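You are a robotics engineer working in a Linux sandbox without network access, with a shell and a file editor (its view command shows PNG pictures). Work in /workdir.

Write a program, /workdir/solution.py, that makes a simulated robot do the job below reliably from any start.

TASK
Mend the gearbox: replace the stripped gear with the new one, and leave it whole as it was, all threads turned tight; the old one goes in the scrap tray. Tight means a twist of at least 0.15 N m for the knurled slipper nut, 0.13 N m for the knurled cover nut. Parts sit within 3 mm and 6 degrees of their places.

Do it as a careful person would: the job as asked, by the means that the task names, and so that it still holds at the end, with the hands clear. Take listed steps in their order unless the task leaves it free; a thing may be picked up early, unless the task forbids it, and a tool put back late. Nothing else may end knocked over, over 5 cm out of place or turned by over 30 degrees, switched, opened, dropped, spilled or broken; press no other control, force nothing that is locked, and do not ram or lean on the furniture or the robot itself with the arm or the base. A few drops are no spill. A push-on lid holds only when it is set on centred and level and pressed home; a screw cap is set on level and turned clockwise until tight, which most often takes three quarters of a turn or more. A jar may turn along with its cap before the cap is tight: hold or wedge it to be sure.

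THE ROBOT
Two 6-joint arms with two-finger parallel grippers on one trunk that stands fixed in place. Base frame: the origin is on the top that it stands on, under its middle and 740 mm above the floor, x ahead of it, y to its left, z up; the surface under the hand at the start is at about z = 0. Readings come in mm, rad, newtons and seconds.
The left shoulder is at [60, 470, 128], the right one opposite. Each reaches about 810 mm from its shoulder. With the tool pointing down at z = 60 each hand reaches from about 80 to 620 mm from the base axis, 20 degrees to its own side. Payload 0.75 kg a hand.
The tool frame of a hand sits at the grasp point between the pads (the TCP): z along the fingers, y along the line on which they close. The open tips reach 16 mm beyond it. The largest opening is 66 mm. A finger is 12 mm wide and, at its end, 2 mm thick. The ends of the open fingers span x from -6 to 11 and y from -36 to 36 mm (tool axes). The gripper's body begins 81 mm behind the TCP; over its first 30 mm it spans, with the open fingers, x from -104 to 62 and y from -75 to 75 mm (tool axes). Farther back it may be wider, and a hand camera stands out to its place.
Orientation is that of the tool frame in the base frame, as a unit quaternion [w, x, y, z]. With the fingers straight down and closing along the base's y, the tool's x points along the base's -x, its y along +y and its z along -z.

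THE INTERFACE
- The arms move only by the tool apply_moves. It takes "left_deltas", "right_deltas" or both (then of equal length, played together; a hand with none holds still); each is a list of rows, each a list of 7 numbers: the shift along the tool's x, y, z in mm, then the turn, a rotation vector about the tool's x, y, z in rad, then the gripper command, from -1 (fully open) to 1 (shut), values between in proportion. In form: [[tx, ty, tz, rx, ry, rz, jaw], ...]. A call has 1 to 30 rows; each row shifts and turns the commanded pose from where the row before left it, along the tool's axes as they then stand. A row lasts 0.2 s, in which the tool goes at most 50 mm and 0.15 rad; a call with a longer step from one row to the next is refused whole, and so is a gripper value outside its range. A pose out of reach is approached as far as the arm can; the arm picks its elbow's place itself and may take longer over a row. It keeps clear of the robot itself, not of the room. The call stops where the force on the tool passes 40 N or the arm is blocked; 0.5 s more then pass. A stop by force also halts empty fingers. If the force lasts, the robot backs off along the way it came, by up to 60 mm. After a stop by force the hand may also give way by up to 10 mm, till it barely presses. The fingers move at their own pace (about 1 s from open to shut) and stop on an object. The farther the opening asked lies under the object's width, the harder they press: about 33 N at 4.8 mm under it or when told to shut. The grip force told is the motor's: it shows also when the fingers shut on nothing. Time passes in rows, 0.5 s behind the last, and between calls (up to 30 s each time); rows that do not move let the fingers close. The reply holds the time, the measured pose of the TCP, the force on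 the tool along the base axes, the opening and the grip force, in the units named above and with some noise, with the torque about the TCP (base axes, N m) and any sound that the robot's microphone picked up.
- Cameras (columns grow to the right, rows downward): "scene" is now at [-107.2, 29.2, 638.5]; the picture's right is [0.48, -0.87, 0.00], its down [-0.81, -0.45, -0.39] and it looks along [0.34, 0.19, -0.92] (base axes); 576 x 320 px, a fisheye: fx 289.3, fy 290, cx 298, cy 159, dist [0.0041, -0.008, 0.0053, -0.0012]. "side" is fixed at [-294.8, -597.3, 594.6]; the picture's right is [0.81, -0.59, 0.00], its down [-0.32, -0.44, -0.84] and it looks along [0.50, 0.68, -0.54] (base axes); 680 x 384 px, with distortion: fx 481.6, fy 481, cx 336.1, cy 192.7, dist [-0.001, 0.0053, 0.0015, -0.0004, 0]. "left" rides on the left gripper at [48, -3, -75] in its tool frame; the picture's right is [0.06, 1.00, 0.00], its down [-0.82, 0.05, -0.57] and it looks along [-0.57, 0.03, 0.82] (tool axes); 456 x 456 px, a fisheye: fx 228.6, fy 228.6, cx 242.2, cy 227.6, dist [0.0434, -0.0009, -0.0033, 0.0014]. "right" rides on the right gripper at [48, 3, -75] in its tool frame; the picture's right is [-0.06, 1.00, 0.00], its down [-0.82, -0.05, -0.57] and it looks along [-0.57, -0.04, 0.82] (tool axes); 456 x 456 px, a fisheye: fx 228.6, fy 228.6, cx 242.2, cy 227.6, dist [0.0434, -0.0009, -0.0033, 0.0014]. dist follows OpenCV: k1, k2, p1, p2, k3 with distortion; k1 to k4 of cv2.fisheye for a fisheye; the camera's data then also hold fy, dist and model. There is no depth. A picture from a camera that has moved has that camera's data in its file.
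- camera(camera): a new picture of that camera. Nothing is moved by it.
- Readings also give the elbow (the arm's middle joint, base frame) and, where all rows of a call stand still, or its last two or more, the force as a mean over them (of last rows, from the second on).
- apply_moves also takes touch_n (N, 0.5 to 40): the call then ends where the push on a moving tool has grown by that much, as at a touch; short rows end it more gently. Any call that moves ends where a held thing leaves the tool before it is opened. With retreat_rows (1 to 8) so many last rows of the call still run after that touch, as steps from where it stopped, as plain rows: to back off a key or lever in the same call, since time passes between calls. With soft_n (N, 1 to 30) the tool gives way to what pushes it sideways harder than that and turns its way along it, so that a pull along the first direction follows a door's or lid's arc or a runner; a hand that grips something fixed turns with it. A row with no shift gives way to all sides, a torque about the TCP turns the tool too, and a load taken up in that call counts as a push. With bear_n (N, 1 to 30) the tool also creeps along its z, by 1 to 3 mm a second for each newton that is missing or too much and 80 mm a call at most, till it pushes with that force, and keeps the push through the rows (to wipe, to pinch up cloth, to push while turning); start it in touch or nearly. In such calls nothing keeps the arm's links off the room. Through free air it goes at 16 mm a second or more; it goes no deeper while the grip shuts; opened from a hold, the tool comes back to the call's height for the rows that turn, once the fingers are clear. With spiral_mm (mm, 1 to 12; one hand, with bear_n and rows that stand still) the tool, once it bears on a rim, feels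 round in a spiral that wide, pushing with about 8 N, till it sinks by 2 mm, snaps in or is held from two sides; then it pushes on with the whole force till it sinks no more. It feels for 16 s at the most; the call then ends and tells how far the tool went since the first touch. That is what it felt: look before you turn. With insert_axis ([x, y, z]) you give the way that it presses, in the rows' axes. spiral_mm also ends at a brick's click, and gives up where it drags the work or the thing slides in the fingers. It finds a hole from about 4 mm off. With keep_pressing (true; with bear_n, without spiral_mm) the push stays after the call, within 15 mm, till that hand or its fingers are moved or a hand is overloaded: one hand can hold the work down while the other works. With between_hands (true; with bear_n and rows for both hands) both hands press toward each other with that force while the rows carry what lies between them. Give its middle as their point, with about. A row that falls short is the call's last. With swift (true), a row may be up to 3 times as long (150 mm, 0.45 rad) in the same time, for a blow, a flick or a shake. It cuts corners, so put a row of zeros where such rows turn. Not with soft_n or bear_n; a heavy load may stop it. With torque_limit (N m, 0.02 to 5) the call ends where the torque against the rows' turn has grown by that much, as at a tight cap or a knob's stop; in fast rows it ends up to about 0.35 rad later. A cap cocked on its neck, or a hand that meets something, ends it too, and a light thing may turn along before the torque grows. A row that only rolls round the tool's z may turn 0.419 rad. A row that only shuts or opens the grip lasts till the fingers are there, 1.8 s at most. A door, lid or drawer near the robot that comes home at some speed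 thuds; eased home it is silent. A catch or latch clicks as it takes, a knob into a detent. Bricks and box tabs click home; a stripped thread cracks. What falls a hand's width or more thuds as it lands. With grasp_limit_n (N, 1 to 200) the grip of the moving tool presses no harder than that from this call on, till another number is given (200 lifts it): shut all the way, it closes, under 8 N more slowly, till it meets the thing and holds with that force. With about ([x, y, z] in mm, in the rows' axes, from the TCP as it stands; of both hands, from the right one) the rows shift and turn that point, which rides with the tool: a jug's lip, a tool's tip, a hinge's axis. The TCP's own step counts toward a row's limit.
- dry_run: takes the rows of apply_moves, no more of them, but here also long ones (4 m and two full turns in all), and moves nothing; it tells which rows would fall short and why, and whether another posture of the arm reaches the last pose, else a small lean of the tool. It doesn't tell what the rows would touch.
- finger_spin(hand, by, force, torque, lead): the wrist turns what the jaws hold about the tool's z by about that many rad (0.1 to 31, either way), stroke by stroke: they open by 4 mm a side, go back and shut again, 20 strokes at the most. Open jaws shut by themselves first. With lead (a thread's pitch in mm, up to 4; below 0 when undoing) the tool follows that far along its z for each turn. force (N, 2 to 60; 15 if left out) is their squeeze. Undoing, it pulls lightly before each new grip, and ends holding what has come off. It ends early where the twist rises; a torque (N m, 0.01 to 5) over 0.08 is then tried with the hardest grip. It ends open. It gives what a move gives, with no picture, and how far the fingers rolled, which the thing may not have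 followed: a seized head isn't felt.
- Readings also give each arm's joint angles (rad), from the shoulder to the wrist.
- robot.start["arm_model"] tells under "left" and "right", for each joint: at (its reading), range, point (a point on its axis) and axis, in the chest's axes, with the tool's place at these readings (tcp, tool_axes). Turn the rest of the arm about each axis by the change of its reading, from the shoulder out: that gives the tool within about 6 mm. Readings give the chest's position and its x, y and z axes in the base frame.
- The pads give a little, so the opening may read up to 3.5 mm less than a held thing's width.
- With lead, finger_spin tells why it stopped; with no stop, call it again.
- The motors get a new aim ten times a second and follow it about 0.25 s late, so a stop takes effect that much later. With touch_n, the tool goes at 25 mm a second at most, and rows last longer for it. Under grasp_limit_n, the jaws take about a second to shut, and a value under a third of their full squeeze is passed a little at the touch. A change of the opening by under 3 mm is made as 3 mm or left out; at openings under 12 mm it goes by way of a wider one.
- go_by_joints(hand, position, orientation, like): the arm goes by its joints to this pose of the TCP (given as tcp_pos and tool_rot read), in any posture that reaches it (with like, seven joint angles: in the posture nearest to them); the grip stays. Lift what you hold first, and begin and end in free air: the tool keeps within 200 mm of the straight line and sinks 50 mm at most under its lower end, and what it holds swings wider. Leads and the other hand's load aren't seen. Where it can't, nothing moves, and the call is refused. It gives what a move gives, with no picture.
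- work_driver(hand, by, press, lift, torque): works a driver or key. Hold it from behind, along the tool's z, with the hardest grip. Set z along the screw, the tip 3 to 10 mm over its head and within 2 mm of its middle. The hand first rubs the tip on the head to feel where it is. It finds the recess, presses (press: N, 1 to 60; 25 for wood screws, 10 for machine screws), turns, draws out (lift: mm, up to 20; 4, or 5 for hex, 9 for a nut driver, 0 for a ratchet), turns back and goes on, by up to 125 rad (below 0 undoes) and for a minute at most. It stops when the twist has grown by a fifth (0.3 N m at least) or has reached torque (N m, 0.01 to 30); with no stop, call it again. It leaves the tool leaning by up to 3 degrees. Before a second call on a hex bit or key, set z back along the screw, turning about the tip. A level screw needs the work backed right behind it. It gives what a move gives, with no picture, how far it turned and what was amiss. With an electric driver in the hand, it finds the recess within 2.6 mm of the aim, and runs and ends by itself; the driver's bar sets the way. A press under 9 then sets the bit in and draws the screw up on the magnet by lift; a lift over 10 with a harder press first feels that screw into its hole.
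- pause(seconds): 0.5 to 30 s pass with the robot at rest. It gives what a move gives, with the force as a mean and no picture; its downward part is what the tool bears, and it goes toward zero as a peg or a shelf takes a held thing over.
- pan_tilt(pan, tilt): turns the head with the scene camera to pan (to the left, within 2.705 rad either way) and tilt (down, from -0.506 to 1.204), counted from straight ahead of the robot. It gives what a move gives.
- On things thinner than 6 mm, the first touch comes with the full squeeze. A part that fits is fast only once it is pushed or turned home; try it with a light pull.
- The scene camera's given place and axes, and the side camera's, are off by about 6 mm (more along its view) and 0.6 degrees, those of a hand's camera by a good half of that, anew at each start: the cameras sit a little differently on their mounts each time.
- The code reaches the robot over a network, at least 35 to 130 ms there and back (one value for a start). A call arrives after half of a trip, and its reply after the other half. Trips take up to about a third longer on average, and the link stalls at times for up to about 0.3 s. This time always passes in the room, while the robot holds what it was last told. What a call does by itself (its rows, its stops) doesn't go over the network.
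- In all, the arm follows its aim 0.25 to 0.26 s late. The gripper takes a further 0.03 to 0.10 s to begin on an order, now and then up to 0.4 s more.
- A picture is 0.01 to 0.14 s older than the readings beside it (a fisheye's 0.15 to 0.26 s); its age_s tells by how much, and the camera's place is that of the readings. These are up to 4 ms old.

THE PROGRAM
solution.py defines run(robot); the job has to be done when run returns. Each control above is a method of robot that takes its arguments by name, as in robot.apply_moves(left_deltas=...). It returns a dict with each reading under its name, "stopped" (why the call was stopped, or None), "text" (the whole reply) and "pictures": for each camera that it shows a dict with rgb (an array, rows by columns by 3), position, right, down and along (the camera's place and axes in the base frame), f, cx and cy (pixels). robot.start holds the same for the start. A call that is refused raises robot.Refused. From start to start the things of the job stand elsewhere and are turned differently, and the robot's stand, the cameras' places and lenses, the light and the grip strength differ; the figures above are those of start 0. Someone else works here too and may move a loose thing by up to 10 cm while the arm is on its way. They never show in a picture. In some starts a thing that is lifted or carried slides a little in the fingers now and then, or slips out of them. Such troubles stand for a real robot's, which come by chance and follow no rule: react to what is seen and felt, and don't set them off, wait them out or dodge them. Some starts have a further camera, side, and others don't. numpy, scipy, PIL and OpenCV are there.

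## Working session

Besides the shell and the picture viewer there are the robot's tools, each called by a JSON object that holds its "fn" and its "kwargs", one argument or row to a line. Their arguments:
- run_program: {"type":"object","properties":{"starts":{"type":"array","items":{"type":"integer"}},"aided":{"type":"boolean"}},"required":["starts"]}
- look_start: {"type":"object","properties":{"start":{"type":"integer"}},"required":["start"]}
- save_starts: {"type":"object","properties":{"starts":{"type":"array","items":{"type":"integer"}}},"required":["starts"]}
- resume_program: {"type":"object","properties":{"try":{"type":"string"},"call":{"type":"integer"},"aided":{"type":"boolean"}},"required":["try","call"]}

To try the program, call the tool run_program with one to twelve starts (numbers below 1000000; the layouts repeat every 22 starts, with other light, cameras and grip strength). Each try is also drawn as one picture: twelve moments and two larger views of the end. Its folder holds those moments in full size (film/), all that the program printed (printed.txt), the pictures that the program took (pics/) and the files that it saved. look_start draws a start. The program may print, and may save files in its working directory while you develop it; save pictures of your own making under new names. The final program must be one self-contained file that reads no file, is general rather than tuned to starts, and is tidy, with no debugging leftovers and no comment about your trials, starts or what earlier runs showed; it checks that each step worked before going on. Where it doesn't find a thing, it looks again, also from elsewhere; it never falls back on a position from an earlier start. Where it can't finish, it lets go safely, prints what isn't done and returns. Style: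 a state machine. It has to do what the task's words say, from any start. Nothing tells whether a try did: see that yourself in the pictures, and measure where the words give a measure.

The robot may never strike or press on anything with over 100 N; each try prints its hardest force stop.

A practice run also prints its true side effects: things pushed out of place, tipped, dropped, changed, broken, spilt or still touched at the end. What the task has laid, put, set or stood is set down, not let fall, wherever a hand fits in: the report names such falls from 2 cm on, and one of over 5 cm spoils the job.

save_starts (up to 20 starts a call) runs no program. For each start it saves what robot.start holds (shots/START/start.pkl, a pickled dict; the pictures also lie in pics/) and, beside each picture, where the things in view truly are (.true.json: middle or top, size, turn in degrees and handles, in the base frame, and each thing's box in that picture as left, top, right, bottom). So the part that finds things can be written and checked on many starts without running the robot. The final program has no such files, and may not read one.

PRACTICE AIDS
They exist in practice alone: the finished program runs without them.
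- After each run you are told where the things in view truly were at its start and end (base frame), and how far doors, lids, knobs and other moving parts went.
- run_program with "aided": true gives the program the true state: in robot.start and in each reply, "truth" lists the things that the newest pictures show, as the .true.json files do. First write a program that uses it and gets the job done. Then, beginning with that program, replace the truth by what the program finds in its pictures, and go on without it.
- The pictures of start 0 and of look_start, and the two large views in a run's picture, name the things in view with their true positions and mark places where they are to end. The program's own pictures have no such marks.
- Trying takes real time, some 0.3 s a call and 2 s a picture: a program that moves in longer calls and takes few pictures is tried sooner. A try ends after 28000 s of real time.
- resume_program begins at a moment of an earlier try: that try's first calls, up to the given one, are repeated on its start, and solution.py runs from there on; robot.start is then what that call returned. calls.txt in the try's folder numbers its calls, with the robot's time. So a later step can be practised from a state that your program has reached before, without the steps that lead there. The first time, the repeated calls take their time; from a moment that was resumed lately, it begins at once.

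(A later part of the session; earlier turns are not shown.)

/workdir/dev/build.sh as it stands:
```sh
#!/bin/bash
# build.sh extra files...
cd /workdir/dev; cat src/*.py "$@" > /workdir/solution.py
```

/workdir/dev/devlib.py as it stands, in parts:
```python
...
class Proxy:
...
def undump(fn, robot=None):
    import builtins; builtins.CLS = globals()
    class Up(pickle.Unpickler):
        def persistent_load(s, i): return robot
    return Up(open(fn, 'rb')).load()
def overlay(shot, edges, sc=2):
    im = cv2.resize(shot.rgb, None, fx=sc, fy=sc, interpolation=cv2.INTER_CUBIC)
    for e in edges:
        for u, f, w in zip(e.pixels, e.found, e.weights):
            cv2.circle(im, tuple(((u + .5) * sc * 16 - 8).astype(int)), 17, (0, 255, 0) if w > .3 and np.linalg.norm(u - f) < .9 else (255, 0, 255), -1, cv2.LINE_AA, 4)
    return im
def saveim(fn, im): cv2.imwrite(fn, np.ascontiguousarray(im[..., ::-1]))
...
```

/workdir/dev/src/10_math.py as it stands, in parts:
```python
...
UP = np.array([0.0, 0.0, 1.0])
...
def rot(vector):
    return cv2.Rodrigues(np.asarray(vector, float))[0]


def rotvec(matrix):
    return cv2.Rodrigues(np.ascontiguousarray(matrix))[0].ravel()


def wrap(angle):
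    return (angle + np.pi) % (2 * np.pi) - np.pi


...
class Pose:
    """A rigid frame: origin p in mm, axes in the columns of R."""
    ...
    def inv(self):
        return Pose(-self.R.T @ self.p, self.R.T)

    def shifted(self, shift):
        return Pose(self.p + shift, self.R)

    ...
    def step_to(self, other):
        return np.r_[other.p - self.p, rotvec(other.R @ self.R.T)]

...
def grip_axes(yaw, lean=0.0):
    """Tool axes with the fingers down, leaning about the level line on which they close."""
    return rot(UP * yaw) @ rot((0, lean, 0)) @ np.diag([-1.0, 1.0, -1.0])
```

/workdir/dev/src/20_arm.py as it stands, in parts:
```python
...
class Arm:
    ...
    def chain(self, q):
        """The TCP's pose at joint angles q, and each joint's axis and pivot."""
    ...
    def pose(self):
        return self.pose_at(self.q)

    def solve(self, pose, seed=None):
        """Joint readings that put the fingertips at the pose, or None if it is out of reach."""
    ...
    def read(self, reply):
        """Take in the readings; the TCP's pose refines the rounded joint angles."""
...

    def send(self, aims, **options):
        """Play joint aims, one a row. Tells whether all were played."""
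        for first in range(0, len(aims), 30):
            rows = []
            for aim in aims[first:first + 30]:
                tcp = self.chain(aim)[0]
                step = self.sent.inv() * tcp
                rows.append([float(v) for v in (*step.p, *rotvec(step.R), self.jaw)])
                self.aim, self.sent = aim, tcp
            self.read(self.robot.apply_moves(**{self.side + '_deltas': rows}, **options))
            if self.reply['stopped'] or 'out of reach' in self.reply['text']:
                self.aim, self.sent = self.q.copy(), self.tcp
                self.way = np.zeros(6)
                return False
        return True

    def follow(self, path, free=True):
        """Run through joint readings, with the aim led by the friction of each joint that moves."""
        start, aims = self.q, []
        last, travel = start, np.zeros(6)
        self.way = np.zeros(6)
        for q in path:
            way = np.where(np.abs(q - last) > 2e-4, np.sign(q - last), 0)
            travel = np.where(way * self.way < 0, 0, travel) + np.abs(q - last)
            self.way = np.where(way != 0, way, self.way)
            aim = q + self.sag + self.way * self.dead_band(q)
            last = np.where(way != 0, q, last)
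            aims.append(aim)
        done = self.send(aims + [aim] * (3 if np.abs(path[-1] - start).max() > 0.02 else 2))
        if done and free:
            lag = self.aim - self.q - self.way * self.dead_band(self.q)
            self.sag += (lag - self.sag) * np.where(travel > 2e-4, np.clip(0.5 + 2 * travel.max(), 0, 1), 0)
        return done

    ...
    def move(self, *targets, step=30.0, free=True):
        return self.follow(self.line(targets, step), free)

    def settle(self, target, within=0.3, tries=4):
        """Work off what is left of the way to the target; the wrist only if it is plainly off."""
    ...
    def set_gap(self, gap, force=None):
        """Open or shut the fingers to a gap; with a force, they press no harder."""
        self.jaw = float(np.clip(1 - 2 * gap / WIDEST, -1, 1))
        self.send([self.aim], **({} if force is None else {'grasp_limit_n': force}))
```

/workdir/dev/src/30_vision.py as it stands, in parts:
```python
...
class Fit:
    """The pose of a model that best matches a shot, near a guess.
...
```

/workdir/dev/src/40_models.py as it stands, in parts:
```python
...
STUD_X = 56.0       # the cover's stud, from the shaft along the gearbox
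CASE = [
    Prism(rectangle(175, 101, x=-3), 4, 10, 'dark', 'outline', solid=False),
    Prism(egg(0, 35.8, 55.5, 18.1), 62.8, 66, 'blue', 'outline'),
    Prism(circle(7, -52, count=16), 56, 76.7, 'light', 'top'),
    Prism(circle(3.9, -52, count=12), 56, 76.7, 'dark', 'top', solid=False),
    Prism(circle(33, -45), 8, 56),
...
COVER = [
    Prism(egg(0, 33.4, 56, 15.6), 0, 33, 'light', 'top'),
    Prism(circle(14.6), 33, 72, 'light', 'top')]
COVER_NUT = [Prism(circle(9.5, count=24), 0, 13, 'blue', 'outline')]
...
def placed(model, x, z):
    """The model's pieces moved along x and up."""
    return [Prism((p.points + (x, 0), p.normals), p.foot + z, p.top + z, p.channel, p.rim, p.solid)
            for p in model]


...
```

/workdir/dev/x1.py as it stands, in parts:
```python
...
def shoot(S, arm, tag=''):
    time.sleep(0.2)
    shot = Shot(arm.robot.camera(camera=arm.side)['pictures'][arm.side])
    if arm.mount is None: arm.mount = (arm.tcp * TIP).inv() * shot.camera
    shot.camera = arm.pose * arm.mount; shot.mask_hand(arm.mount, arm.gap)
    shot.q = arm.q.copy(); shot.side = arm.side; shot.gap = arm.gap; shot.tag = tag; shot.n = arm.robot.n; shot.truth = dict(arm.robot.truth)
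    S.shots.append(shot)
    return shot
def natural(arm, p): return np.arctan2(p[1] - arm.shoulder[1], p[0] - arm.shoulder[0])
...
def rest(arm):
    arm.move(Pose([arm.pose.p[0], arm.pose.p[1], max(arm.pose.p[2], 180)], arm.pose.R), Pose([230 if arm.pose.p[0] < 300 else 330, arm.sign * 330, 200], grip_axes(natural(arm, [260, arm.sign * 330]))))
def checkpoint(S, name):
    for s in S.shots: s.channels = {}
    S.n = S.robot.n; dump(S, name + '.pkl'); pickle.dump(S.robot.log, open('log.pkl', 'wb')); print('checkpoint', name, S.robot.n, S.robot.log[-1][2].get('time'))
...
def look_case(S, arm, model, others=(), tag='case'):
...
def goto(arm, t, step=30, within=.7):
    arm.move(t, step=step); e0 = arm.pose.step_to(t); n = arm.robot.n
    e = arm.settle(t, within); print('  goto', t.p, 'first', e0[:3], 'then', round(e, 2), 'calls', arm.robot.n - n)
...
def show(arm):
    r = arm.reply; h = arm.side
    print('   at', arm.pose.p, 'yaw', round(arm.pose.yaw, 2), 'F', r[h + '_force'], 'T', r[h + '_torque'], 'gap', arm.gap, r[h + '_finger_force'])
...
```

```bash
cd /workdir; cat runs/012_start21/printed.txt | cut -c1-230; ls runs/012_start21 runs/012_start21/film; head -70 runs/012_start21/calls.txt | tail -20 | cut -c1-200
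```

```text
left mount [ 1.11 -2.13 -3.76 -0.36  0.2   0.18]
right mount [-4.32 -0.31 -2.86 -0.01 -0.2   0.16]
median 0.3834497944789494 0.3914683039400878 [array([-1.52,  0.24, -0.02,  2.52,  1.4 ,  1.65]), array([ 1.06,  0.15, -0.12, -2.14, -1.57, -2.95])]
case [ 0.9  -0.04  0.    0.    0.    0.99]
board [-2.63 -1.18  0.    0.    0.    0.46]
tray [ 4.26 -0.8   0.    0.    0.    0.24]
checkpoint cal 48 83.9
  goto [242.99 -37.9  130.  ] first [-0.02  0.49 -0.24] then 0.55 calls 0
look right [ 0.91 -0.42 -0.54 -0.16] z -0.54 tilt 0.31 115 161
  goto [243.77 -38.43 101.96] first [ 0.07 -1.69 -1.66] then 0.8 calls 4
checkpoint atnut 58 None
   at [243.31 -38.69 101.82] yaw 3.12 F [6.7, 13.4, 0.9] T [-0.28, 0.13, 0.01] gap 18.8 17.7
   at [243.44 -38.9  101.94] yaw -2.88 F [-4.0, -8.8, -0.7] T [0.3, -0.04, -0.08] gap 18.8 18.0
   at [244.5  -38.86 102.38] yaw -0.58 F [0.3, 4.1, 0.4] T [0.0, 0.12, -0.09] gap 18.8 17.9
   at [242.25 -41.32 103.18] yaw -0.57 F [-3.1, -4.4, -9.8] T [0.28, -0.03, -0.06] gap 18.8 17.9
0 rise 0.796923167172082 {'name': 'knurled cover nut', 'centre': [240.0, -40.0, 106.0], 'size': [20.0, 20.0, 13.0], 'yaw': 98.0, 'tilt': 0, 'foot_top_z': [100.0, 113.0]}
   at [245.52 -40.45 102.22] yaw 3.11 F [-3.0, -7.4, 0.1] T [0.28, -0.02, 0.03] gap 18.8 17.6
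   at [245.51 -40.03 102.32] yaw -2.88 F [-2.5, -9.7, 0.0] T [0.35, -0.02, -0.07] gap 18.8 17.0
   at [242.27 -39.32 102.6 ] yaw -0.58 F [1.5, 4.4, -4.3] T [-0.16, 0.2, -0.05] gap 18.8 17.8
   at [240.03 -41.57 103.31] yaw -0.57 F [-3.3, -4.4, -15.9] T [0.31, -0.05, -0.02] gap 18.8 17.6
1 rise 0.717532601807207 {'name': 'knurled cover nut', 'centre': [240.0, -42.0, 107.0], 'size': [20.0, 20.0, 13.0], 'yaw': -109.0, 'tilt': 0, 'foot_top_z': [100.0, 113.0]}
   at [245.71 -42.52 103.19] yaw 3.1 F [3.5, 5.0, 5.4] T [-0.22, 0.24, -0.03] gap 18.8 18.4
   at [245.62 -41.71 103.15] yaw -2.88 F [-5.4, -14.4, -0.8] T [0.34, -0.17, -0.02] gap 18.8 18.1
   at [242.6  -40.23 103.39] yaw -0.58 F [-0.1, 0.6, -1.6] T [-0.13, 0.16, -0.03] gap 18.8 18.3
   at [241.33 -41.86 103.59] yaw -0.57 F [-3.6, -5.5, -15.0] T [0.36, -0.03, -0.04] gap 18.8 18.3
2 rise 0.1940435960962219 {'name': 'knurled cover nut', 'centre': [242.0, -42.0, 107.0], 'size': [20.0, 20.0, 13.0], 'yaw': 41.0, 'tilt': 0, 'foot_top_z': [100.0, 113.0]}
   at [244.97 -42.41 103.  ] yaw 3.11 F [2.0, 2.9, 0.0] T [-0.26, 0.01, 0.05] gap 18.8 18.4
   at [245.03 -42.39 103.09] yaw -2.88 F [-4.6, -11.9, 0.7] T [0.21, -0.22, 0.04] gap 18.8 18.3
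   at [245.46 -42.28 103.41] yaw -0.59 F [3.3, 5.9, 1.4] T [-0.16, 0.17, -0.04] gap 18.8 18.9
   at [243.73 -44.27 103.82] yaw -0.59 F [-1.5, -3.9, -14.8] T [0.28, -0.06, 0.0] gap 18.8 18.9
3 rise 0.41234379329384296 {'name': 'knurled cover nut', 'centre': [242.0, -44.0, 107.0], 'size': [20.0, 20.0, 13.0], 'yaw': -170.0, 'tilt': 0, 'foot_top_z': [101.0, 114.0]}
   at [246.89 -43.06 103.  ] yaw 3.1 F [0.0, -9.0, 4.1] T [-0.24, 0.06, 0.04] gap 18.8 18.9
   at [246.75 -42.88 102.93] yaw -2.89 F [-4.0, -13.0, -0.3] T [0.33, -0.09, -0.06] gap 18.8 19.1
   at [245.08 -42.22 103.04] yaw -0.59 F [2.7, 4.6, 2.2] T [-0.32, 0.22, -0.06] gap 18.8 18.6
   at [243.94 -43.36 103.61] yaw -0.59 F [-2.7, -6.2, -15.1] T [0.36, -0.02, 0.0] gap 18.8 18.5
4 rise 0.5738245671786473 {'name': 'knurled cover nut', 'centre': [243.0, -43.0, 108.0], 'size': [20.0, 20.0, 13.0], 'yaw': -20.0, 'tilt': 0, 'foot_top_z': [101.0, 114.0]}
   at [246.58 -43.04 104.55] yaw 3.11 F [-2.0, -10.0, 0.8] T [0.02, 0.04, 0.03] gap 18.8 17.7
   at [246.84 -43.04 104.95] yaw -2.89 F [-2.8, -13.0, 0.0] T [0.27, 0.01, -0.07] gap 18.8 18.0
   at [248.24 -42.48 105.1 ] yaw -0.58 F [2.5, 1.7, -2.8] T [-0.26, 0.14, -0.02] gap 18.8 18.4
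   at [246.22 -43.15 107.22] yaw -0.58 F [-3.7, -7.6, -14.9] T [0.26, -0.13, 0.01] gap 18.8 17.8
5 rise 2.123160046801317 {'name': 'knurled cover nut', 'centre': [244.0, -42.0, 110.0], 'size': [20.0, 20.0, 13.0], 'yaw': 130.0, 'tilt': 1, 'foot_top_z': [103.0, 117.0]}
   at [245.17 -42.52 104.26] yaw 3.1 F [5.8, 7.2, 1.6] T [-0.28, 0.09, -0.01] gap 18.8 17.9
   at [245.22 -43.43 104.34] yaw -2.89 F [-5.0, -17.6, -0.6] T [0.1, -0.21, -0.04] gap 18.8 17.9
   at [251.44 -43.97 104.87] yaw -0.59 F [5.7, 3.9, 0.7] T [-0.35, 0.04, -0.01] gap 18.4 17.5
   at [249.56 -44.88 106.08] yaw -0.59 F [-1.9, -6.4, -14.7] T [0.22, -0.2, -0.02] gap 18.4 17.4
6 rise 1.2142075457454098 {'name': 'knurled cover nut', 'centre': [246.0, -43.0, 109.0], 'size': [20.0, 20.0, 13.0], 'yaw': -111.0, 'tilt': 0, 'foot_top_z': [103.0, 116.0]}
   at [244.65 -42.53 104.8 ] yaw 3.11 F [0.7, -4.5, -0.6] T [0.06, 0.04, -0.02] gap 18.4 18.6
   at [244.92 -43.72 104.75] yaw -2.89 F [-3.2, -17.5, 0.3] T [0.06, -0.14, -0.04] gap 18.4 18.5
   at [253.67 -44.92 105.07] yaw -0.6 F [9.1, 6.6, 1.0] T [-0.22, 0.01, -0.01] gap 18.4 18.3
   at [252.55 -46.29 105.2 ] yaw -0.59 F [0.7, -3.0, -14.4] T [0.17, -0.17, 0.01] gap 18.4 18.3
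7 rise 0.1375160871047001 {'name': 'knurled cover nut', 'centre': [247.0, -43.0, 109.0], 'size': [20.0, 20.0, 13.0], 'yaw': -23.0, 'tilt': 0, 'foot_top_z': [102.0, 115.0]}
   at [245.95 -42.82 105.4 ] yaw 3.1 F [2.1, -7.4, -0.2] T [0.15, -0.05, 0.05] gap 18.8 17.3
   at [246.33 -43.66 105.43] yaw -2.88 F [-1.0, -17.1, 1.8] T [0.02, -0.28, -0.03] gap 18.8 17.7
   at [252.52 -44.59 105.71] yaw -0.6 F [4.9, -3.2, -5.3] T [-0.13, 0.17, -0.09] gap 18.4 17.3
   at [251.9  -45.04 105.93] yaw -0.6 F [1.9, -3.2, -13.5] T [0.13, -0.26, 0.0] gap 18.4 17.2
8 rise 0.214448515278022 {'name': 'knurled cover nut', 'centre': [248.0, -43.0, 109.0], 'size': [20.0, 20.0, 13.0], 'yaw': 9.0, 'tilt': 0, 'foot_top_z': [102.0, 115.0]}
   at [267.74 -54.    99.47] yaw 2.98 F [0.0, -4.8, 11.3] T [-0.16, 0.03, 0.0] gap 0.0 0.1
   at [276.99 -62.29  90.94] yaw -3.05 F [-1.6, -12.4, 9.3] T [0.06, -0.11, -0.08] gap 0.0 0.1
   at [267.11 -55.38  94.96] yaw -0.73 F [1.6, 0.5, 9.5] T [0.12, -0.28, -0.16] gap 0.0 0.1
Traceback (most recent call last):
  File "solution.py", line 762, in run
    t = a.pose; a.move(t.shifted(UP * 6), step=3, free=False); show(a)
                ~~~~~~^^^^^^^^^^^^^^^^^^^^^^^^^^^^^^^^^^^^^^^
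  File "solution.py", line 227, in move
    return self.follow(self.line(targets, step), free)
           ~~~~~~~~~~~^^^^^^^^^^^^^^^^^^^^^^^^^^^^^^^^
  File "solution.py", line 206, in follow
    done = self.send(aims + [aim] * (3 if np.abs(path[-1] - start).max() > 0.02 else 2))
  File "solution.py", line 187, in send
    self.read(self.robot.apply_moves(**{self.side + '_deltas': rows}, **options))
              ~~~~~~~~~~~~~~~~~~~~~~^^^^^^^^^^^^^^^^^^^^^^^^^^^^^^^^^^^^^^^^^^^^
  File "solution.py", line 649, in call
    r = getattr(s.r, name)(**k); s.n += 1; s.note(r)
Refused: row 1 steps farther than a row can; nothing moved
runs/012_start21:
atnut.pkl
cal.pkl
calls.txt
film
film.png
fit_052.png
log.pkl
pics
printed.txt
solution.py

runs/012_start21/film:
00_0s.png
01_16s.png
02_39s.png
03_60s.png
04_84s.png
05_101s.png
06_115s.png
07_142s.png
08_169s.png
09_199s.png
10_237s.png
11_273s.png
51 90.3 s apply_moves
52 90.6 s camera
53 93.0 s apply_moves
54 94.2 s apply_moves
55 95.4 s apply_moves
56 96.5 s apply_moves
57 97.7 s apply_moves
58 98.2 s camera
59 99.4 s apply_moves
60 101.2 s apply_moves
61 105.7 s apply_moves
62 107.1 s apply_moves
63 107.4 s camera
64 108.6 s apply_moves
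65 109.6 s apply_moves
66 114.5 s apply_moves
67 115.7 s apply_moves
68 117.1 s apply_moves
69 118.9 s apply_moves
70 123.5 s apply_moves
```

View /workdir/start0/pics/000_side.png

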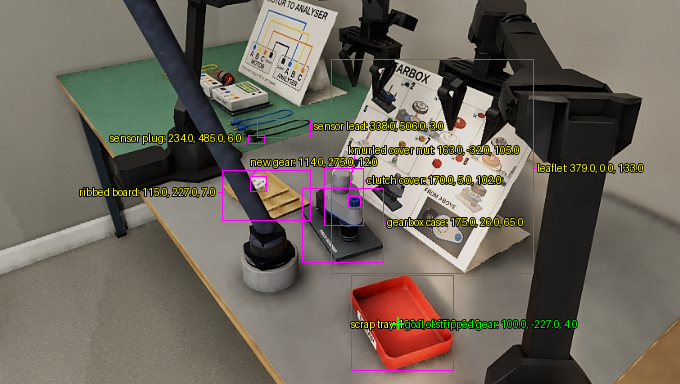

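```bash
cd /workdir; cat dev/sheet.py; ls runs/012_start21/pics | grep png | tail -15
```

```text
import sys,glob
from PIL import Image, ImageDraw
def sheet(files,out,cols=4,scale=1,crop=None):
    ims=[Image.open(f).convert('RGB') for f in files]
    if crop: ims=[i.crop(crop) for i in ims]
    ims=[i.resize((int(i.width*scale),int(i.height*scale)),Image.LANCZOS) for i in ims]
    w=max(i.width for i in ims);h=max(i.height for i in ims)
    W=Image.new('RGB',(w*min(cols,len(ims)),h*((len(ims)+cols-1)//cols)))
    for k,(i,f) in enumerate(zip(ims,files)):
        W.paste(i,((k%cols)*w,(k//cols)*h)); ImageDraw.Draw(W).text(((k%cols)*w+3,(k//cols)*h+3),f.split('/')[-1][:-4],fill=(255,255,0))
    W.save(out)
if __name__=='__main__':
    import argparse
    a=argparse.ArgumentParser();a.add_argument('f',nargs='+');a.add_argument('-c',type=int,default=4);a.add_argument('-s',type=float,default=1);a.add_argument('-k',default=None);a.add_argument('-o',default='/tmp/s.png')
    a=a.parse_args(); sheet(a.f,a.o,a.c,a.s,tuple(map(int,a.k.split(','))) if a.k else None)
051_right.png
053_right.png
056_right.png
058_right.png
065_right.png
072_right.png
079_right.png
090_right.png
102_right.png
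113_right.png
124_right.png
136_right.png
146_right.png
157_right.png
169_right.png
```

```bash
cd /workdir/runs/012_start21/pics; python3 /workdir/dev/sheet.py 058_right.png 065_right.png 072_right.png 113_right.png 124_right.png 136_right.png 146_right.png 157_right.png 169_right.png -c 3 -k 60,130,420,400 -s 1.2
```

```text
(no output)
```

View /tmp/s.png

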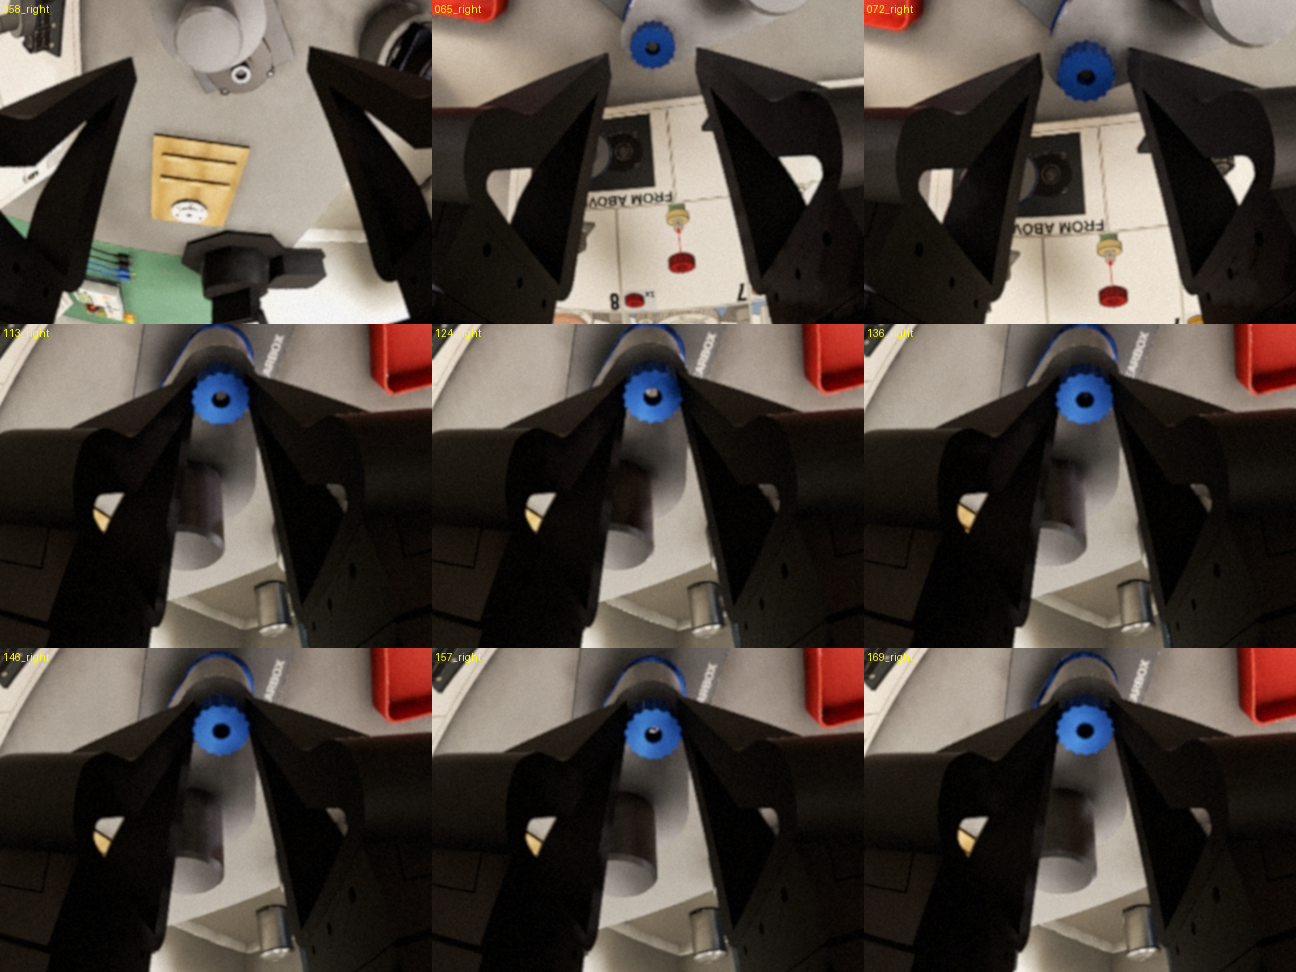

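```bash
cd /workdir/dev; python3 lay.py 2>&1 | head -30; cat > /tmp/p.py <<'EOF'
import re
s=open('/workdir/dev/src/20_arm.py').read()
old=s[s.index("    def send(self"):s.index("    def follow(self")]
new='''    def send(self, aims, **options):
        """Play joint aims, a row each, or more where the step is long. Tells whether all were played."""
        rows, aim = [], self.aim
        for goal in aims:
            step = self.chain(aim)[0].step_to(self.chain(goal)[0])
            count = int(max(np.linalg.norm(step[:3]) / 45, np.linalg.norm(step[3:]) / 0.145)) + 1
            rows += [aim + (goal - aim) * (i + 1) / count for i in range(count)]
            aim = goal
        for first in range(0, len(rows), 30):
            deltas = []
            for aim in rows[first:first + 30]:
                tcp = self.chain(aim)[0]
                step = self.sent.inv() * tcp
                deltas.append([float(v) for v in (*step.p, *rotvec(step.R), self.jaw)])
                self.aim, self.sent = aim, tcp
            self.read(self.robot.apply_moves(**{self.side + '_deltas': deltas}, **options))
            if self.reply['stopped'] or 'out of reach' in self.reply['text']:
                self.aim, self.sent = self.q.copy(), self.tcp
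                self.way = np.zeros(6)
                return False
        return True

'''
open('/workdir/dev/src/20_arm.py','w').write(s.replace(old,new))
EOF
python3 /tmp/p.py
cat >> x1.py <<'EOF'
def resume(robot, path):
    robot = Proxy(robot); S = undump(path, robot); robot.n = S.n
    for a in S.arms: a.read(robot.start)
    return S
def turn(arm, c, angle, rise=0, free=False, **opt):
    n = int(abs(angle) / .135 + 1); at = arm.pose; path = []; q = arm.q
    for i in range(1, n + 1):
        R = rot(UP * angle * i / n); q = arm.solve(Pose(c + R @ (at.p - c) + UP * rise * i / n, R @ at.R), q); path.append(q)
    return arm.follow(path, free)
def see(S, arm, model, guess, spread, tag, others=(), save=True):
    shot = shoot(S, arm, tag); f = Fit(shot, model, guess, spread, others)
    if save: saveim(f'fit_{shot.n:03d}.png', overlay(shot, [f.edges]))
    return f
EOF
cat > m.py <<'EOF'
def run(robot):
    S = resume(robot, '/workdir/runs/012_start21/atnut.pkl'); robot = S.robot; a = S.arms[1]
    y0 = a.pose.yaw; R = grip_axes(y0)
    nut = Pose(S.places['case']((STUD_X, 0, 99)))
    for i in range(20):
        f = see(S, a, COVER_NUT, nut, [4, 4, .3, .002, .002, .002], 'nut'); nut = Pose([*f.pose.p[:2], nut.p[2]])
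        t = Pose(nut.p + UP * 3.5 + R[:, 0] * 2.0, R); e = a.pose.step_to(t)[:3]; e2 = a.settle(t, .9, 2)
        a.set_gap(0, 15); p0 = a.pose.p
        if a.gap < 15: break
        c = a.pose((-2, 0, 0))
        turn(a, c, 2.9, .45); p1 = a.pose((-2, 0, 0)); T = a.reply['right_torque'][2]
        z0 = a.pose.p[2]; a.move(a.pose.shifted(UP * 2.5), step=3, free=False); rise = a.pose.p[2] - z0; F = a.reply['right_force']
        tr = robot.truth['knurled cover nut']
        print(i, robot.n, 'nut', nut.p, f.good, 'miss', e, round(e2, 1), 'moved', p1 - c, 'T', T, 'rise', round(rise, 2), F, tr['centre'], tr['yaw'], tr['foot_top_z'])
        if rise > 1.6:
            z0 = a.pose.p[2]; a.move(a.pose.shifted(UP * 3), step=3, free=False); rise = a.pose.p[2] - z0; print('  again', rise, a.reply['right_force'])
            if rise > 1.8: break
        a.set_gap(28); nut = nut.shifted(UP * .45)
        turn(a, nut.p, -2.9, nut.p[2] + 3.5 - a.pose.p[2], free=True)
    shoot(S, a, 'off'); checkpoint(S, 'off')
    a.move(a.pose.shifted(UP * 20), step=4, free=False); shoot(S, a, 'off'); print(robot.truth['knurled cover nut'], robot.truth['gearbox case'])
    checkpoint(S, 'off2')
EOF
./build.sh devlib.py x1.py m.py
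```

```text
Traceback (most recent call last):
  File "/workdir/dev/lay.py", line 13, in <module>
    st=pickle.load(open('shots/0/start.pkl','rb')); print(np.round(st['arm_model']['left']['range'],2).tolist())
                   ~~~~^^^^^^^^^^^^^^^^^^^^^^^^^^
FileNotFoundError: [Errno 2] No such file or directory: 'shots/0/start.pkl'
```

{"fn": "resume_program", "kwargs": {
  "try": "012_start21",
  "call": 58,
  "aided": true
}}

```text
start 21: the program crashed; ended at 107 s after 4 calls; force stops 0; side effects: cover nut is still touched; picture: runs/013_start21/film.png
truly, at the start (base frame, mm): gearbox case middle [206.0, 8.0, 65.0], turned -52.0 degrees; new gear middle [174.0, 315.0, 12.0], turned -87.0 degrees; clutch cover middle [219.0, -9.0, 102.0], turned -52.0 degrees; knurled cover nut middle [242.0, -38.0, 105.0], turned -52.0 degrees; scrap tray top [156.0, -211.0, 4.0], turned -112.0 degrees; leaflet middle [431.0, 18.0, 133.0], turned -88.0 degrees; scrap tray middle [156.0, -211.0, 14.0], turned -112.0 degrees; ribbed board middle [177.0, 267.0, 7.0], turned -87.0 degrees
truly, at the end (base frame, mm): gearbox case middle [206.0, 8.0, 65.0], turned -52.0 degrees; new gear middle [174.0, 315.0, 12.0], turned -87.0 degrees; clutch cover middle [220.0, -9.0, 102.0], turned -52.0 degrees; knurled cover nut middle [242.0, -38.0, 105.0], turned -52.0 degrees; scrap tray top [156.0, -211.0, 4.0], turned -112.0 degrees; leaflet middle [431.0, 18.0, 133.0], turned -88.0 degrees; scrap tray middle [156.0, -211.0, 14.0], turned -112.0 degrees; ribbed board middle [177.0, 267.0, 7.0], turned -87.0 degrees; sensor plug middle [285.0, 535.0, 6.0], turned 90.0 degrees; sensor plug middle [285.0, 577.0, 6.0], turned 90.0 degrees; sensor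 lead middle [388.0, 556.0, 3.0]; blue phase plug middle [282.0, 621.0, 6.0], turned 90.0 degrees; blue phase plug middle [282.0, 663.0, 6.0], turned 90.0 degrees; blue phase lead middle [388.0, 642.0, 3.0]
Traceback (most recent call last):
  File "solution.py", line 780, in run
    turn(a, c, 2.9, .45); p1 = a.pose((-2, 0, 0)); T = a.reply['right_torque'][2]
    ~~~~^^^^^^^^^^^^^^^^
  File "solution.py", line 765, in turn
    return arm.follow(path, free)
           ~~~~~~~~~~^^^^^^^^^^^^
  File "solution.py", line 206, in follow
    way = np.where(np.abs(q - last) > 2e-4, np.sign(q - last), 0)
                          ~~^~~~~~
TypeError: unsupported operand type(s) for -: 'NoneType' and 'float'
```

```bash
cd /workdir; python3 dev/lay.py 2>&1 | head -30; cat dev/lay.py
```

```text
[[-3.05, 3.05], [-1.82, 1.22], [0.0, 0.0], [0.03, 3.11], [-3.05, 3.05], [-1.83, 2.2], [-3.05, 3.05]]
0 G 175  26 -102 B 115  227  -89 T 100 -227 -106 L 379   0  -91 | shaft  0/ 3 red  0/ 3 nut  7/ 3 cover  0/ 3 tray 50/ 6 gear  0/99
1 G 201  67 -101 B 133  262  -76 T 180 -191  -65 L 396  21  -95 | shaft  0/ 3 red  0/ 2 nut  0/ 0 cover  0/11 tray 27/ 0 gear  0/99
2 G 180  10 -121 B 157  276  -91 T 221 -237 -112 L 418 117  -87 | shaft  0/ 1 red  0/ 1 nut 12/ 6 cover  0/ 1 tray 40/ 0 gear  0/99
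3 G 182  32 -101 B 116  252  -89 T 135 -229 -112 L 361 -29  -89 | shaft  0/ 1 red  0/ 2 nut  4/ 1 cover  0/ 2 tray 44/ 0 gear  0/99
4 G 183 -38 -114 B 172  276  -95 T 193 -251  -79 L 422  79  -87 | shaft  2/ 0 red  2/ 0 nut 23/ 0 cover  4/ 0 tray 45/ 0 gear  0/99
5 G 390 -72  114 B 400 -325   94 T 362  215   77 L 173-110   88 | shaft 23/ 0 red 24/ 0 nut  7/ 0 cover 30/ 2 tray  0/48 gear 99/ 0
6 G 181  71 -122 B 183  283  -90 T 199 -212  -92 L 421  94  -95 | shaft  0/ 5 red  0/ 8 nut  7/10 cover  0/11 tray 33/ 0 gear  0/99
7 G 396 -58  116 B 377 -343   93 T 354  211  101 L 177-159   86 | shaft 21/ 0 red 22/ 0 nut  4/ 2 cover 28/ 6 tray  0/46 gear 99/ 0
8 G 161  13 -108 B 146  282  -81 T 161 -203  -80 L 421  95 -103 | shaft  4/ 6 red  5/ 6 nut 14/ 7 cover  4/ 6 tray 33/ 0 gear  0/99
9 G 146  24 -115 B 162  273  -92 T 109 -202 -104 L 412  59  -98 | shaft  8/10 red  8/12 nut 19/15 cover  8/10 tray 42/ 5 gear  0/99
10 G 192 -12  -61 B 175  192  -85 T 216 -298 -111 L 431 -66  -94 | shaft  0/ 0 red  0/ 0 nut  1/ 0 cover  0/ 0 tray 99/ 0 gear  0/43
11 G 383 -10   72 B 398 -332   86 T 420  199   74 L 174-138   89 | shaft  9/ 6 red  9/ 5 nut  0/19 cover 17/14 tray  0/52 gear 99/ 0
12 G 194 -41  -98 B 122  249  -90 T 158 -236  -83 L 380 -19  -91 | shaft  0/ 0 red  0/ 0 nut 19/ 0 cover  5/ 0 tray 43/ 0 gear  0/99
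13 G 427 -59  117 B 406 -316   95 T 436  178  120 L 176 -67   94 | shaft 25/ 3 red 27/ 2 nut 10/ 7 cover 32/11 tray  0/48 gear 99/ 0
14 G 183  59  -56 B 151  273  -82 T 201 -241  -85 L 418  80  -83 | shaft  0/ 2 red  0/ 3 nut  0/ 0 cover  0/ 8 tray 42/ 0 gear  0/99
15 G 175  32 -100 B 124  244  -89 T 181 -259  -87 L 375 -37  -84 | shaft  0/ 3 red  0/ 4 nut  6/ 2 cover  0/ 3 tray 49/ 0 gear  0/99
16 G 162  63  -68 B 180  275  -89 T 141 -206 -103 L 423  18  -91 | shaft  0/ 8 red  0/10 nut  0/ 0 cover  0/11 tray 35/ 0 gear  0/99
17 G 146  46  -64 B 162  269  -92 T 141 -224 -112 L 351 111  -91 | shaft  6/11 red  6/12 nut  3/ 2 cover  6/11 tray 42/ 0 gear  0/99
18 G 168  18  -63 B 184  268  -87 T 165 -236 -101 L 419  81  -92 | shaft  2/ 4 red  2/ 4 nut  0/ 0 cover  2/ 4 tray 42/ 0 gear  0/99
19 G 191   9 -123 B 183  256  -88 T 145 -249 -106 L 429  42  -92 | shaft  0/ 0 red  0/ 0 nut  9/ 3 cover  0/ 0 tray 50/ 0 gear  0/99
20 G 161  21  -53 B 136  257  -83 T 135 -202  -73 L 432  57  -73 | shaft  3/ 6 red  3/ 6 nut  0/ 0 cover  3/ 6 tray 36/ 0 gear  0/99
21 G 206   8  -52 B 177  267  -87 T 156 -211 -112 L 431  18  -88 | shaft  0/ 0 red  0/ 0 nut  0/ 0 cover  0/ 0 tray 36/ 0 gear  0/99
import json,glob,numpy as np,pickle
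def layouts():
    out=[]
    for s in range(22):
        T={}
        for f in glob.glob(f'/workdir/shots/{s}/pics/*.true.json'):
            d=json.load(open(f))
            for t in (d if isinstance(d,list) else d.get('things',d)):
                if 'centre' in t: T[t['name']]=t
        out.append(T)
    return out
if __name__=='__main__':
    st=pickle.load(open('shots/0/start.pkl','rb')); print(np.round(st['arm_model']['left']['range'],2).tolist())
    def lean(p,s,half=0):
        for L in range(0,60):
            for az in np.radians(np.arange(0,360,5)):
                ok=True
                for d in np.radians([-half,0,half]):
                    w=np.array(p)+216*np.array([np.sin(np.radians(L))*np.cos(az+d),np.sin(np.radians(L))*np.sin(az+d),np.cos(np.radians(L))])-[60,470*s,128]
                    ok&=np.linalg.norm(w)<590 and np.arctan2(-s*w[1],w[0])<1.325
                if ok: return L
        return 99
    for s,T in enumerate(layouts()):
        g=T['gearbox case']; a=np.radians(g['yaw']); e=np.array([np.cos(a),np.sin(a)]); c=np.array(g['centre'][:2])
        f=lambda n:(T[n]['centre'][0],T[n]['centre'][1],T[n]['yaw']) if n in T else (0,0,0)
        t=lambda p,h=0:'%2d/%2d'%(lean(p,1,h),lean(p,-1,h))
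        print(s,'G%4d%4d%5d'%f('gearbox case'),'B%4d%5d%5d'%f('ribbed board'),'T%4d%5d%5d'%f('scrap tray'),'L%4d%4d%5d'%f('leaflet'),'| shaft',t([*(c+3*e),145]),'red',t([*(c+3*e),130],25),'nut',t([*(c+59*e),115],25),'cover',t([*(c+3*e),205]),'tray',t([*f('scrap tray')[:2],10]),'gear',t([*f('new gear')[:2],10]))
```

```bash
cd /workdir/dev; sed -i 's/y0 = a.pose.yaw; R/y0 = a.pose.yaw - np.pi; R/' m.py; ./build.sh devlib.py x1.py m.py
```

```text
(no output)
```

{"fn": "resume_program", "kwargs": {
  "try": "012_start21",
  "call": 58,
  "aided": true
}}

```text
start 21: the program ran to its end; ended at 370 s after 125 calls; force stops 0; side effects: cover nut is still touched; picture: runs/014_start21/film.png
truly, at the start (base frame, mm): gearbox case middle [206.0, 8.0, 65.0], turned -52.0 degrees; new gear middle [174.0, 315.0, 12.0], turned -87.0 degrees; clutch cover middle [219.0, -9.0, 102.0], turned -52.0 degrees; knurled cover nut middle [242.0, -38.0, 105.0], turned -52.0 degrees; scrap tray top [156.0, -211.0, 4.0], turned -112.0 degrees; leaflet middle [431.0, 18.0, 133.0], turned -88.0 degrees; scrap tray middle [156.0, -211.0, 14.0], turned -112.0 degrees; ribbed board middle [177.0, 267.0, 7.0], turned -87.0 degrees
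truly, at the end (base frame, mm): gearbox case middle [204.0, 5.0, 65.0], turned -54.0 degrees; new gear middle [174.0, 315.0, 12.0], turned -87.0 degrees; clutch cover middle [217.0, -13.0, 102.0], turned -54.0 degrees; knurled cover nut middle [239.0, -42.0, 136.0], turned 89.0 degrees; scrap tray top [156.0, -211.0, 4.0], turned -112.0 degrees; leaflet middle [431.0, 18.0, 133.0], turned -88.0 degrees; ribbed board middle [177.0, 267.0, 7.0], turned -87.0 degrees; scrap tray middle [156.0, -211.0, 14.0], turned -112.0 degrees; sensor plug middle [285.0, 535.0, 6.0], turned 90.0 degrees; sensor plug middle [285.0, 577.0, 6.0], turned 90.0 degrees; sensor lead middle [388.0, 556.0, 3.0]; blue phase plug middle [282.0, 621.0, 6.0], turned 90.0 degrees; blue phase plug middle [282.0, 663.0, 6.0], turned 90.0 degrees; blue phase lead middle [388.0, 642.0, 3.0]
1.0, -40.0, 107.0] -107.0 [101.0, 114.0]
4 95 nut [243.18 -40.61 100.26] 13 miss [-0.9   0.69  0.14] 1.7 moved [-1.99  0.32  0.43] T -0.07 rise 0.04 [-0.3, 1.0, -7.2] [241.0, -40.0, 108.0] 59.0 [101.0, 114.0]
5 103 nut [243.03 -40.42 100.71] 12 miss [-1.07 -0.28  0.3 ] 0.7 moved [-0.17  0.05  0.47] T -0.07 rise 0.19 [-2.0, -5.2, -10.9] [241.0, -40.0, 108.0] -135.0 [102.0, 115.0]
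6 110 nut [243.45 -40.47 101.16] 11 miss [0.56 2.37 1.4 ] 0.7 moved [-0.54 -0.03  0.41] T -0.11 rise 0.3 [-2.1, -6.6, -14.0] [241.0, -40.0, 109.0] 29.0 [102.0, 115.0]
7 118 nut [244.07 -40.79 101.61] 13 miss [-0.15 -2.53 -0.41] 0.9 moved [-2.05  0.22  0.37] T -0.06 rise 0.14 [3.4, 9.9, -8.7] [241.0, -40.0, 109.0] -165.0 [103.0, 116.0]
8 126 nut [243.75 -41.05 102.06] 10 miss [-3.58 -0.68 -0.97] 1.5 moved [-2.21  0.29  0.46] T -0.05 rise 0.12 [-1.3, -3.5, -8.1] [240.0, -41.0, 110.0] 0.0 [103.0, 116.0]
9 134 nut [243.14 -41.33 102.51] 8 miss [-1.97 -1.3  -0.16] 1.3 moved [-4.68  0.56  0.69] T -0.02 rise 0.13 [2.0, 3.6, -10.0] [240.0, -41.0, 110.0] 166.0 [104.0, 117.0]
10 141 nut [242.87 -41.61 102.96] 12 miss [-2.35 -1.92  0.55] 0.7 moved [-2.79  0.15  0.56] T -0.07 rise 0.03 [1.0, 2.9, -10.0] [240.0, -41.0, 111.0] -29.0 [104.0, 117.0]
11 149 nut [242.35 -41.96 103.41] 13 miss [-1.93 -0.15  0.3 ] 1.3 moved [ 0.68 -0.34  0.45] T -0.04 rise 0.09 [-0.3, -1.7, -11.9] [240.0, -41.0, 111.0] 136.0 [105.0, 118.0]
12 156 nut [242.07 -42.22 103.86] 14 miss [-0.87  1.25 -0.14] 0.8 moved [-1.7   0.4   0.49] T -0.02 rise 1.08 [-5.3, -10.5, -14.5] [238.0, -43.0, 112.0] -59.0 [106.0, 119.0]
13 164 nut [242.03 -43.87 104.31] 13 miss [-0.97 -2.03  0.7 ] 0.4 moved [-4.15  0.27  0.78] T 0.01 rise 2.31 [1.5, 1.6, -4.3] [238.0, -44.0, 115.0] 107.0 [108.0, 121.0]
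  again 1.729147614654579 [0.3, 1.3, -5.7]
14 173 nut [240.72 -43.82 104.76] 14 miss [-3.45 -1.22 -0.37] 0.8 moved [-1.12  0.25  0.19] T 0.05 rise 0.91 [2.6, 7.2, 0.1] [239.0, -43.0, 112.0] -77.0 [106.0, 119.0]
15 179 nut [240.65 -43.55 105.21] 14 miss [ 0.04 -0.57 -0.47] 0.7 moved [-0.28 -0.2  -0.08] T -0.04 rise 4.01 [2.5, 6.6, -1.3] [239.0, -42.0, 116.0] 89.0 [109.0, 122.0]
  again 2.056951642391084 [0.1, 1.0, -5.1]
checkpoint off 181 None
{'name': 'knurled cover nut', 'centre': [239.0, -42.0, 136.0], 'size': [20.0, 20.0, 13.0], 'yaw': 89.0, 'tilt': 0, 'foot_top_z': [129.0, 142.0]} {'name': 'gearbox case', 'centre': [204.0, 5.0, 65.0], 'size': [174.0, 100.0, 131.0], 'yaw': -54.0, 'tilt': 0, 'foot_top_z': [0.0, 131.0]}
checkpoint off2 183 None
```

```bash
cd /workdir/runs/014_start21; head -6 printed.txt; ls fit*; python3 /workdir/dev/sheet.py $(ls fit* | sed -n '2p;10p;15p') -c 3 -k 340,300,640,600 -s 1.3 -o /tmp/a.png;  python3 /workdir/dev/sheet.py $(ls pics/*right.png | tail -2) -c 2 -k 130,110,360,340 -s 2.5
```

```text
0 63 nut [244.23 -38.65  98.46] 15 miss [-0.94  0.49  0.02] 0.8 moved [-1.6   0.16 -0.05] T -0.01 rise 0.58 [0.6, 0.3, -10.9] [241.0, -39.0, 106.0] 115.0 [99.0, 112.0]
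1 71 nut [243.75 -40.35  98.91] 11 miss [-1.48 -3.75  1.45] 0.4 moved [-1.99  0.39  0.49] T -0.08 rise 0.08 [2.5, 4.7, -9.0] [241.0, -39.0, 106.0] -79.0 [100.0, 113.0]
2 79 nut [243.65 -40.18  99.36] 13 miss [-1.32  2.11  0.76] 1.0 moved [-2.13  0.32  0.3 ] T -0.03 rise 0.02 [1.9, 4.4, -8.0] [241.0, -40.0, 107.0] 88.0 [100.0, 113.0]
3 87 nut [243.34 -40.23  99.81] 13 miss [-1.31 -0.42  1.73] 1.2 moved [-2.86  0.57  0.49] T -0.06 rise 0.12 [-1.4, -2.8, -12.7] [241.0, -40.0, 107.0] -107.0 [101.0, 114.0]
4 95 nut [243.18 -40.61 100.26] 13 miss [-0.9   0.69  0.14] 1.7 moved [-1.99  0.32  0.43] T -0.07 rise 0.04 [-0.3, 1.0, -7.2] [241.0, -40.0, 108.0] 59.0 [101.0, 114.0]
5 103 nut [243.03 -40.42 100.71] 12 miss [-1.07 -0.28  0.3 ] 0.7 moved [-0.17  0.05  0.47] T -0.07 rise 0.19 [-2.0, -5.2, -10.9] [241.0, -40.0, 108.0] -135.0 [102.0, 115.0]
fit_059.png
fit_066.png
fit_074.png
fit_082.png
fit_090.png
fit_098.png
fit_106.png
fit_113.png
fit_121.png
fit_129.png
fit_137.png
fit_144.png
fit_152.png
fit_159.png
fit_168.png
fit_176.png
```

View /tmp/a.png

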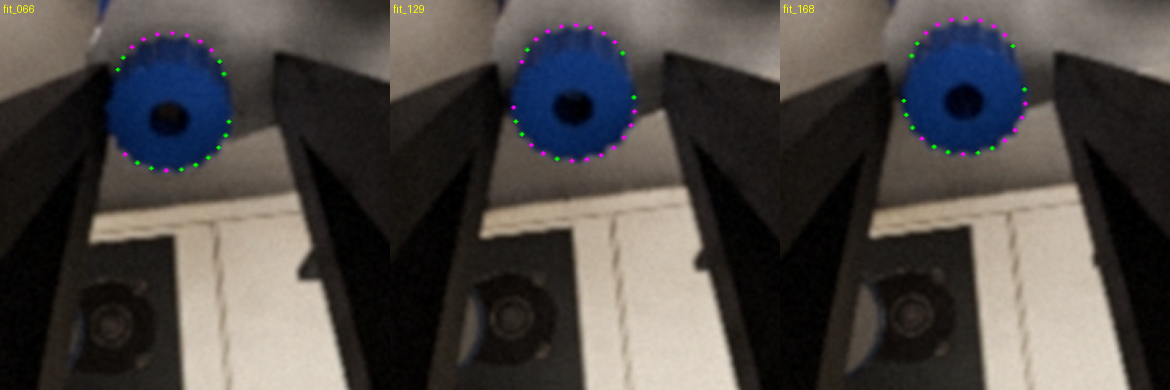

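View /tmp/s.png

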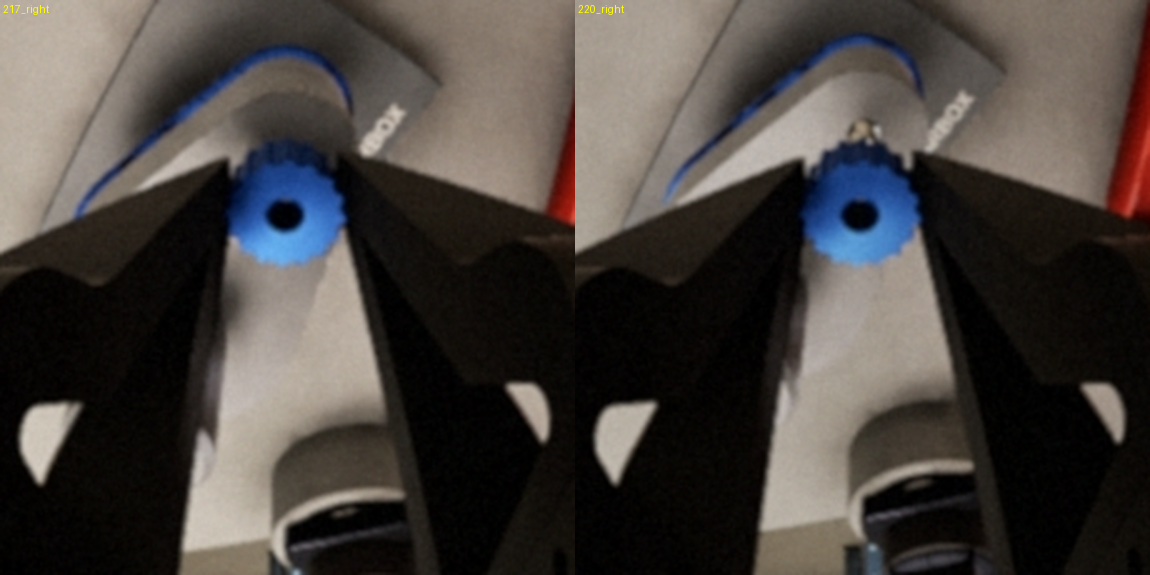

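```bash
cd /workdir/dev; cat > m.py <<'EOF'
def run(robot):
    S = resume(robot, '/workdir/runs/014_start21/off2.pkl'); robot = S.robot; l, a = S.arms
    R = grip_axes(natural(a, [280, -150]))
    a.move(a.pose.shifted(UP * 30)); a.move(Pose([280, -150, 150], R), Pose([280, -150, 30], R)); goto(a, Pose([280, -150, 12], R)); shoot(S, a, 'nut held')
    a.move(a.pose.shifted(UP * -9), step=2, free=False); show(a); print(robot.truth['knurled cover nut'])
    a.set_gap(34); a.move(a.pose.shifted(UP * 50)); shoot(S, a, 'nut parked'); print(robot.truth['knurled cover nut']); rest(a)
    a = l; G = S.places['case']; m = CASE + placed(COVER, 0, 66)
    y = G.yaw - np.pi / 2; y = natural(a, G.p) + wrap(2 * (y - natural(a, G.p))) / 2; R = grip_axes(y)
    a.set_gap(50); a.move(Pose(G((0, 0, 190)), R)); goto(a, Pose(G((0, 0, 150)), R)); look_case(S, a, m); look_case(S, a, m); G = S.places['case']
    goto(a, Pose(G((0, 0, 118)), R), 8); shoot(S, a, 'at cover'); checkpoint(S, 'atcover')
    a.set_gap(0, 25); show(a); shoot(S, a, 'cover held'); p = a.pose
    for z in (6, 15, 30, 50, 80):
        a.move(p.shifted(UP * z), step=4, free=z > 70); show(a); shoot(S, a, 'cover lift'); print(robot.truth['clutch cover'], robot.truth['gearbox case'])
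    checkpoint(S, 'coverup')
    robot.pan_tilt(pan=0, tilt=1.0); robot.camera(camera='scene')
    for k, t in robot.truth.items(): print(t) if 'lead' not in k and 'plug' not in k else 0
EOF
./build.sh devlib.py x1.py m.py; tail -3 /workdir/runs/014_start21/calls.txt
```

```text
181 367.9 s camera
182 370.1 s apply_moves
183 370.4 s camera
```

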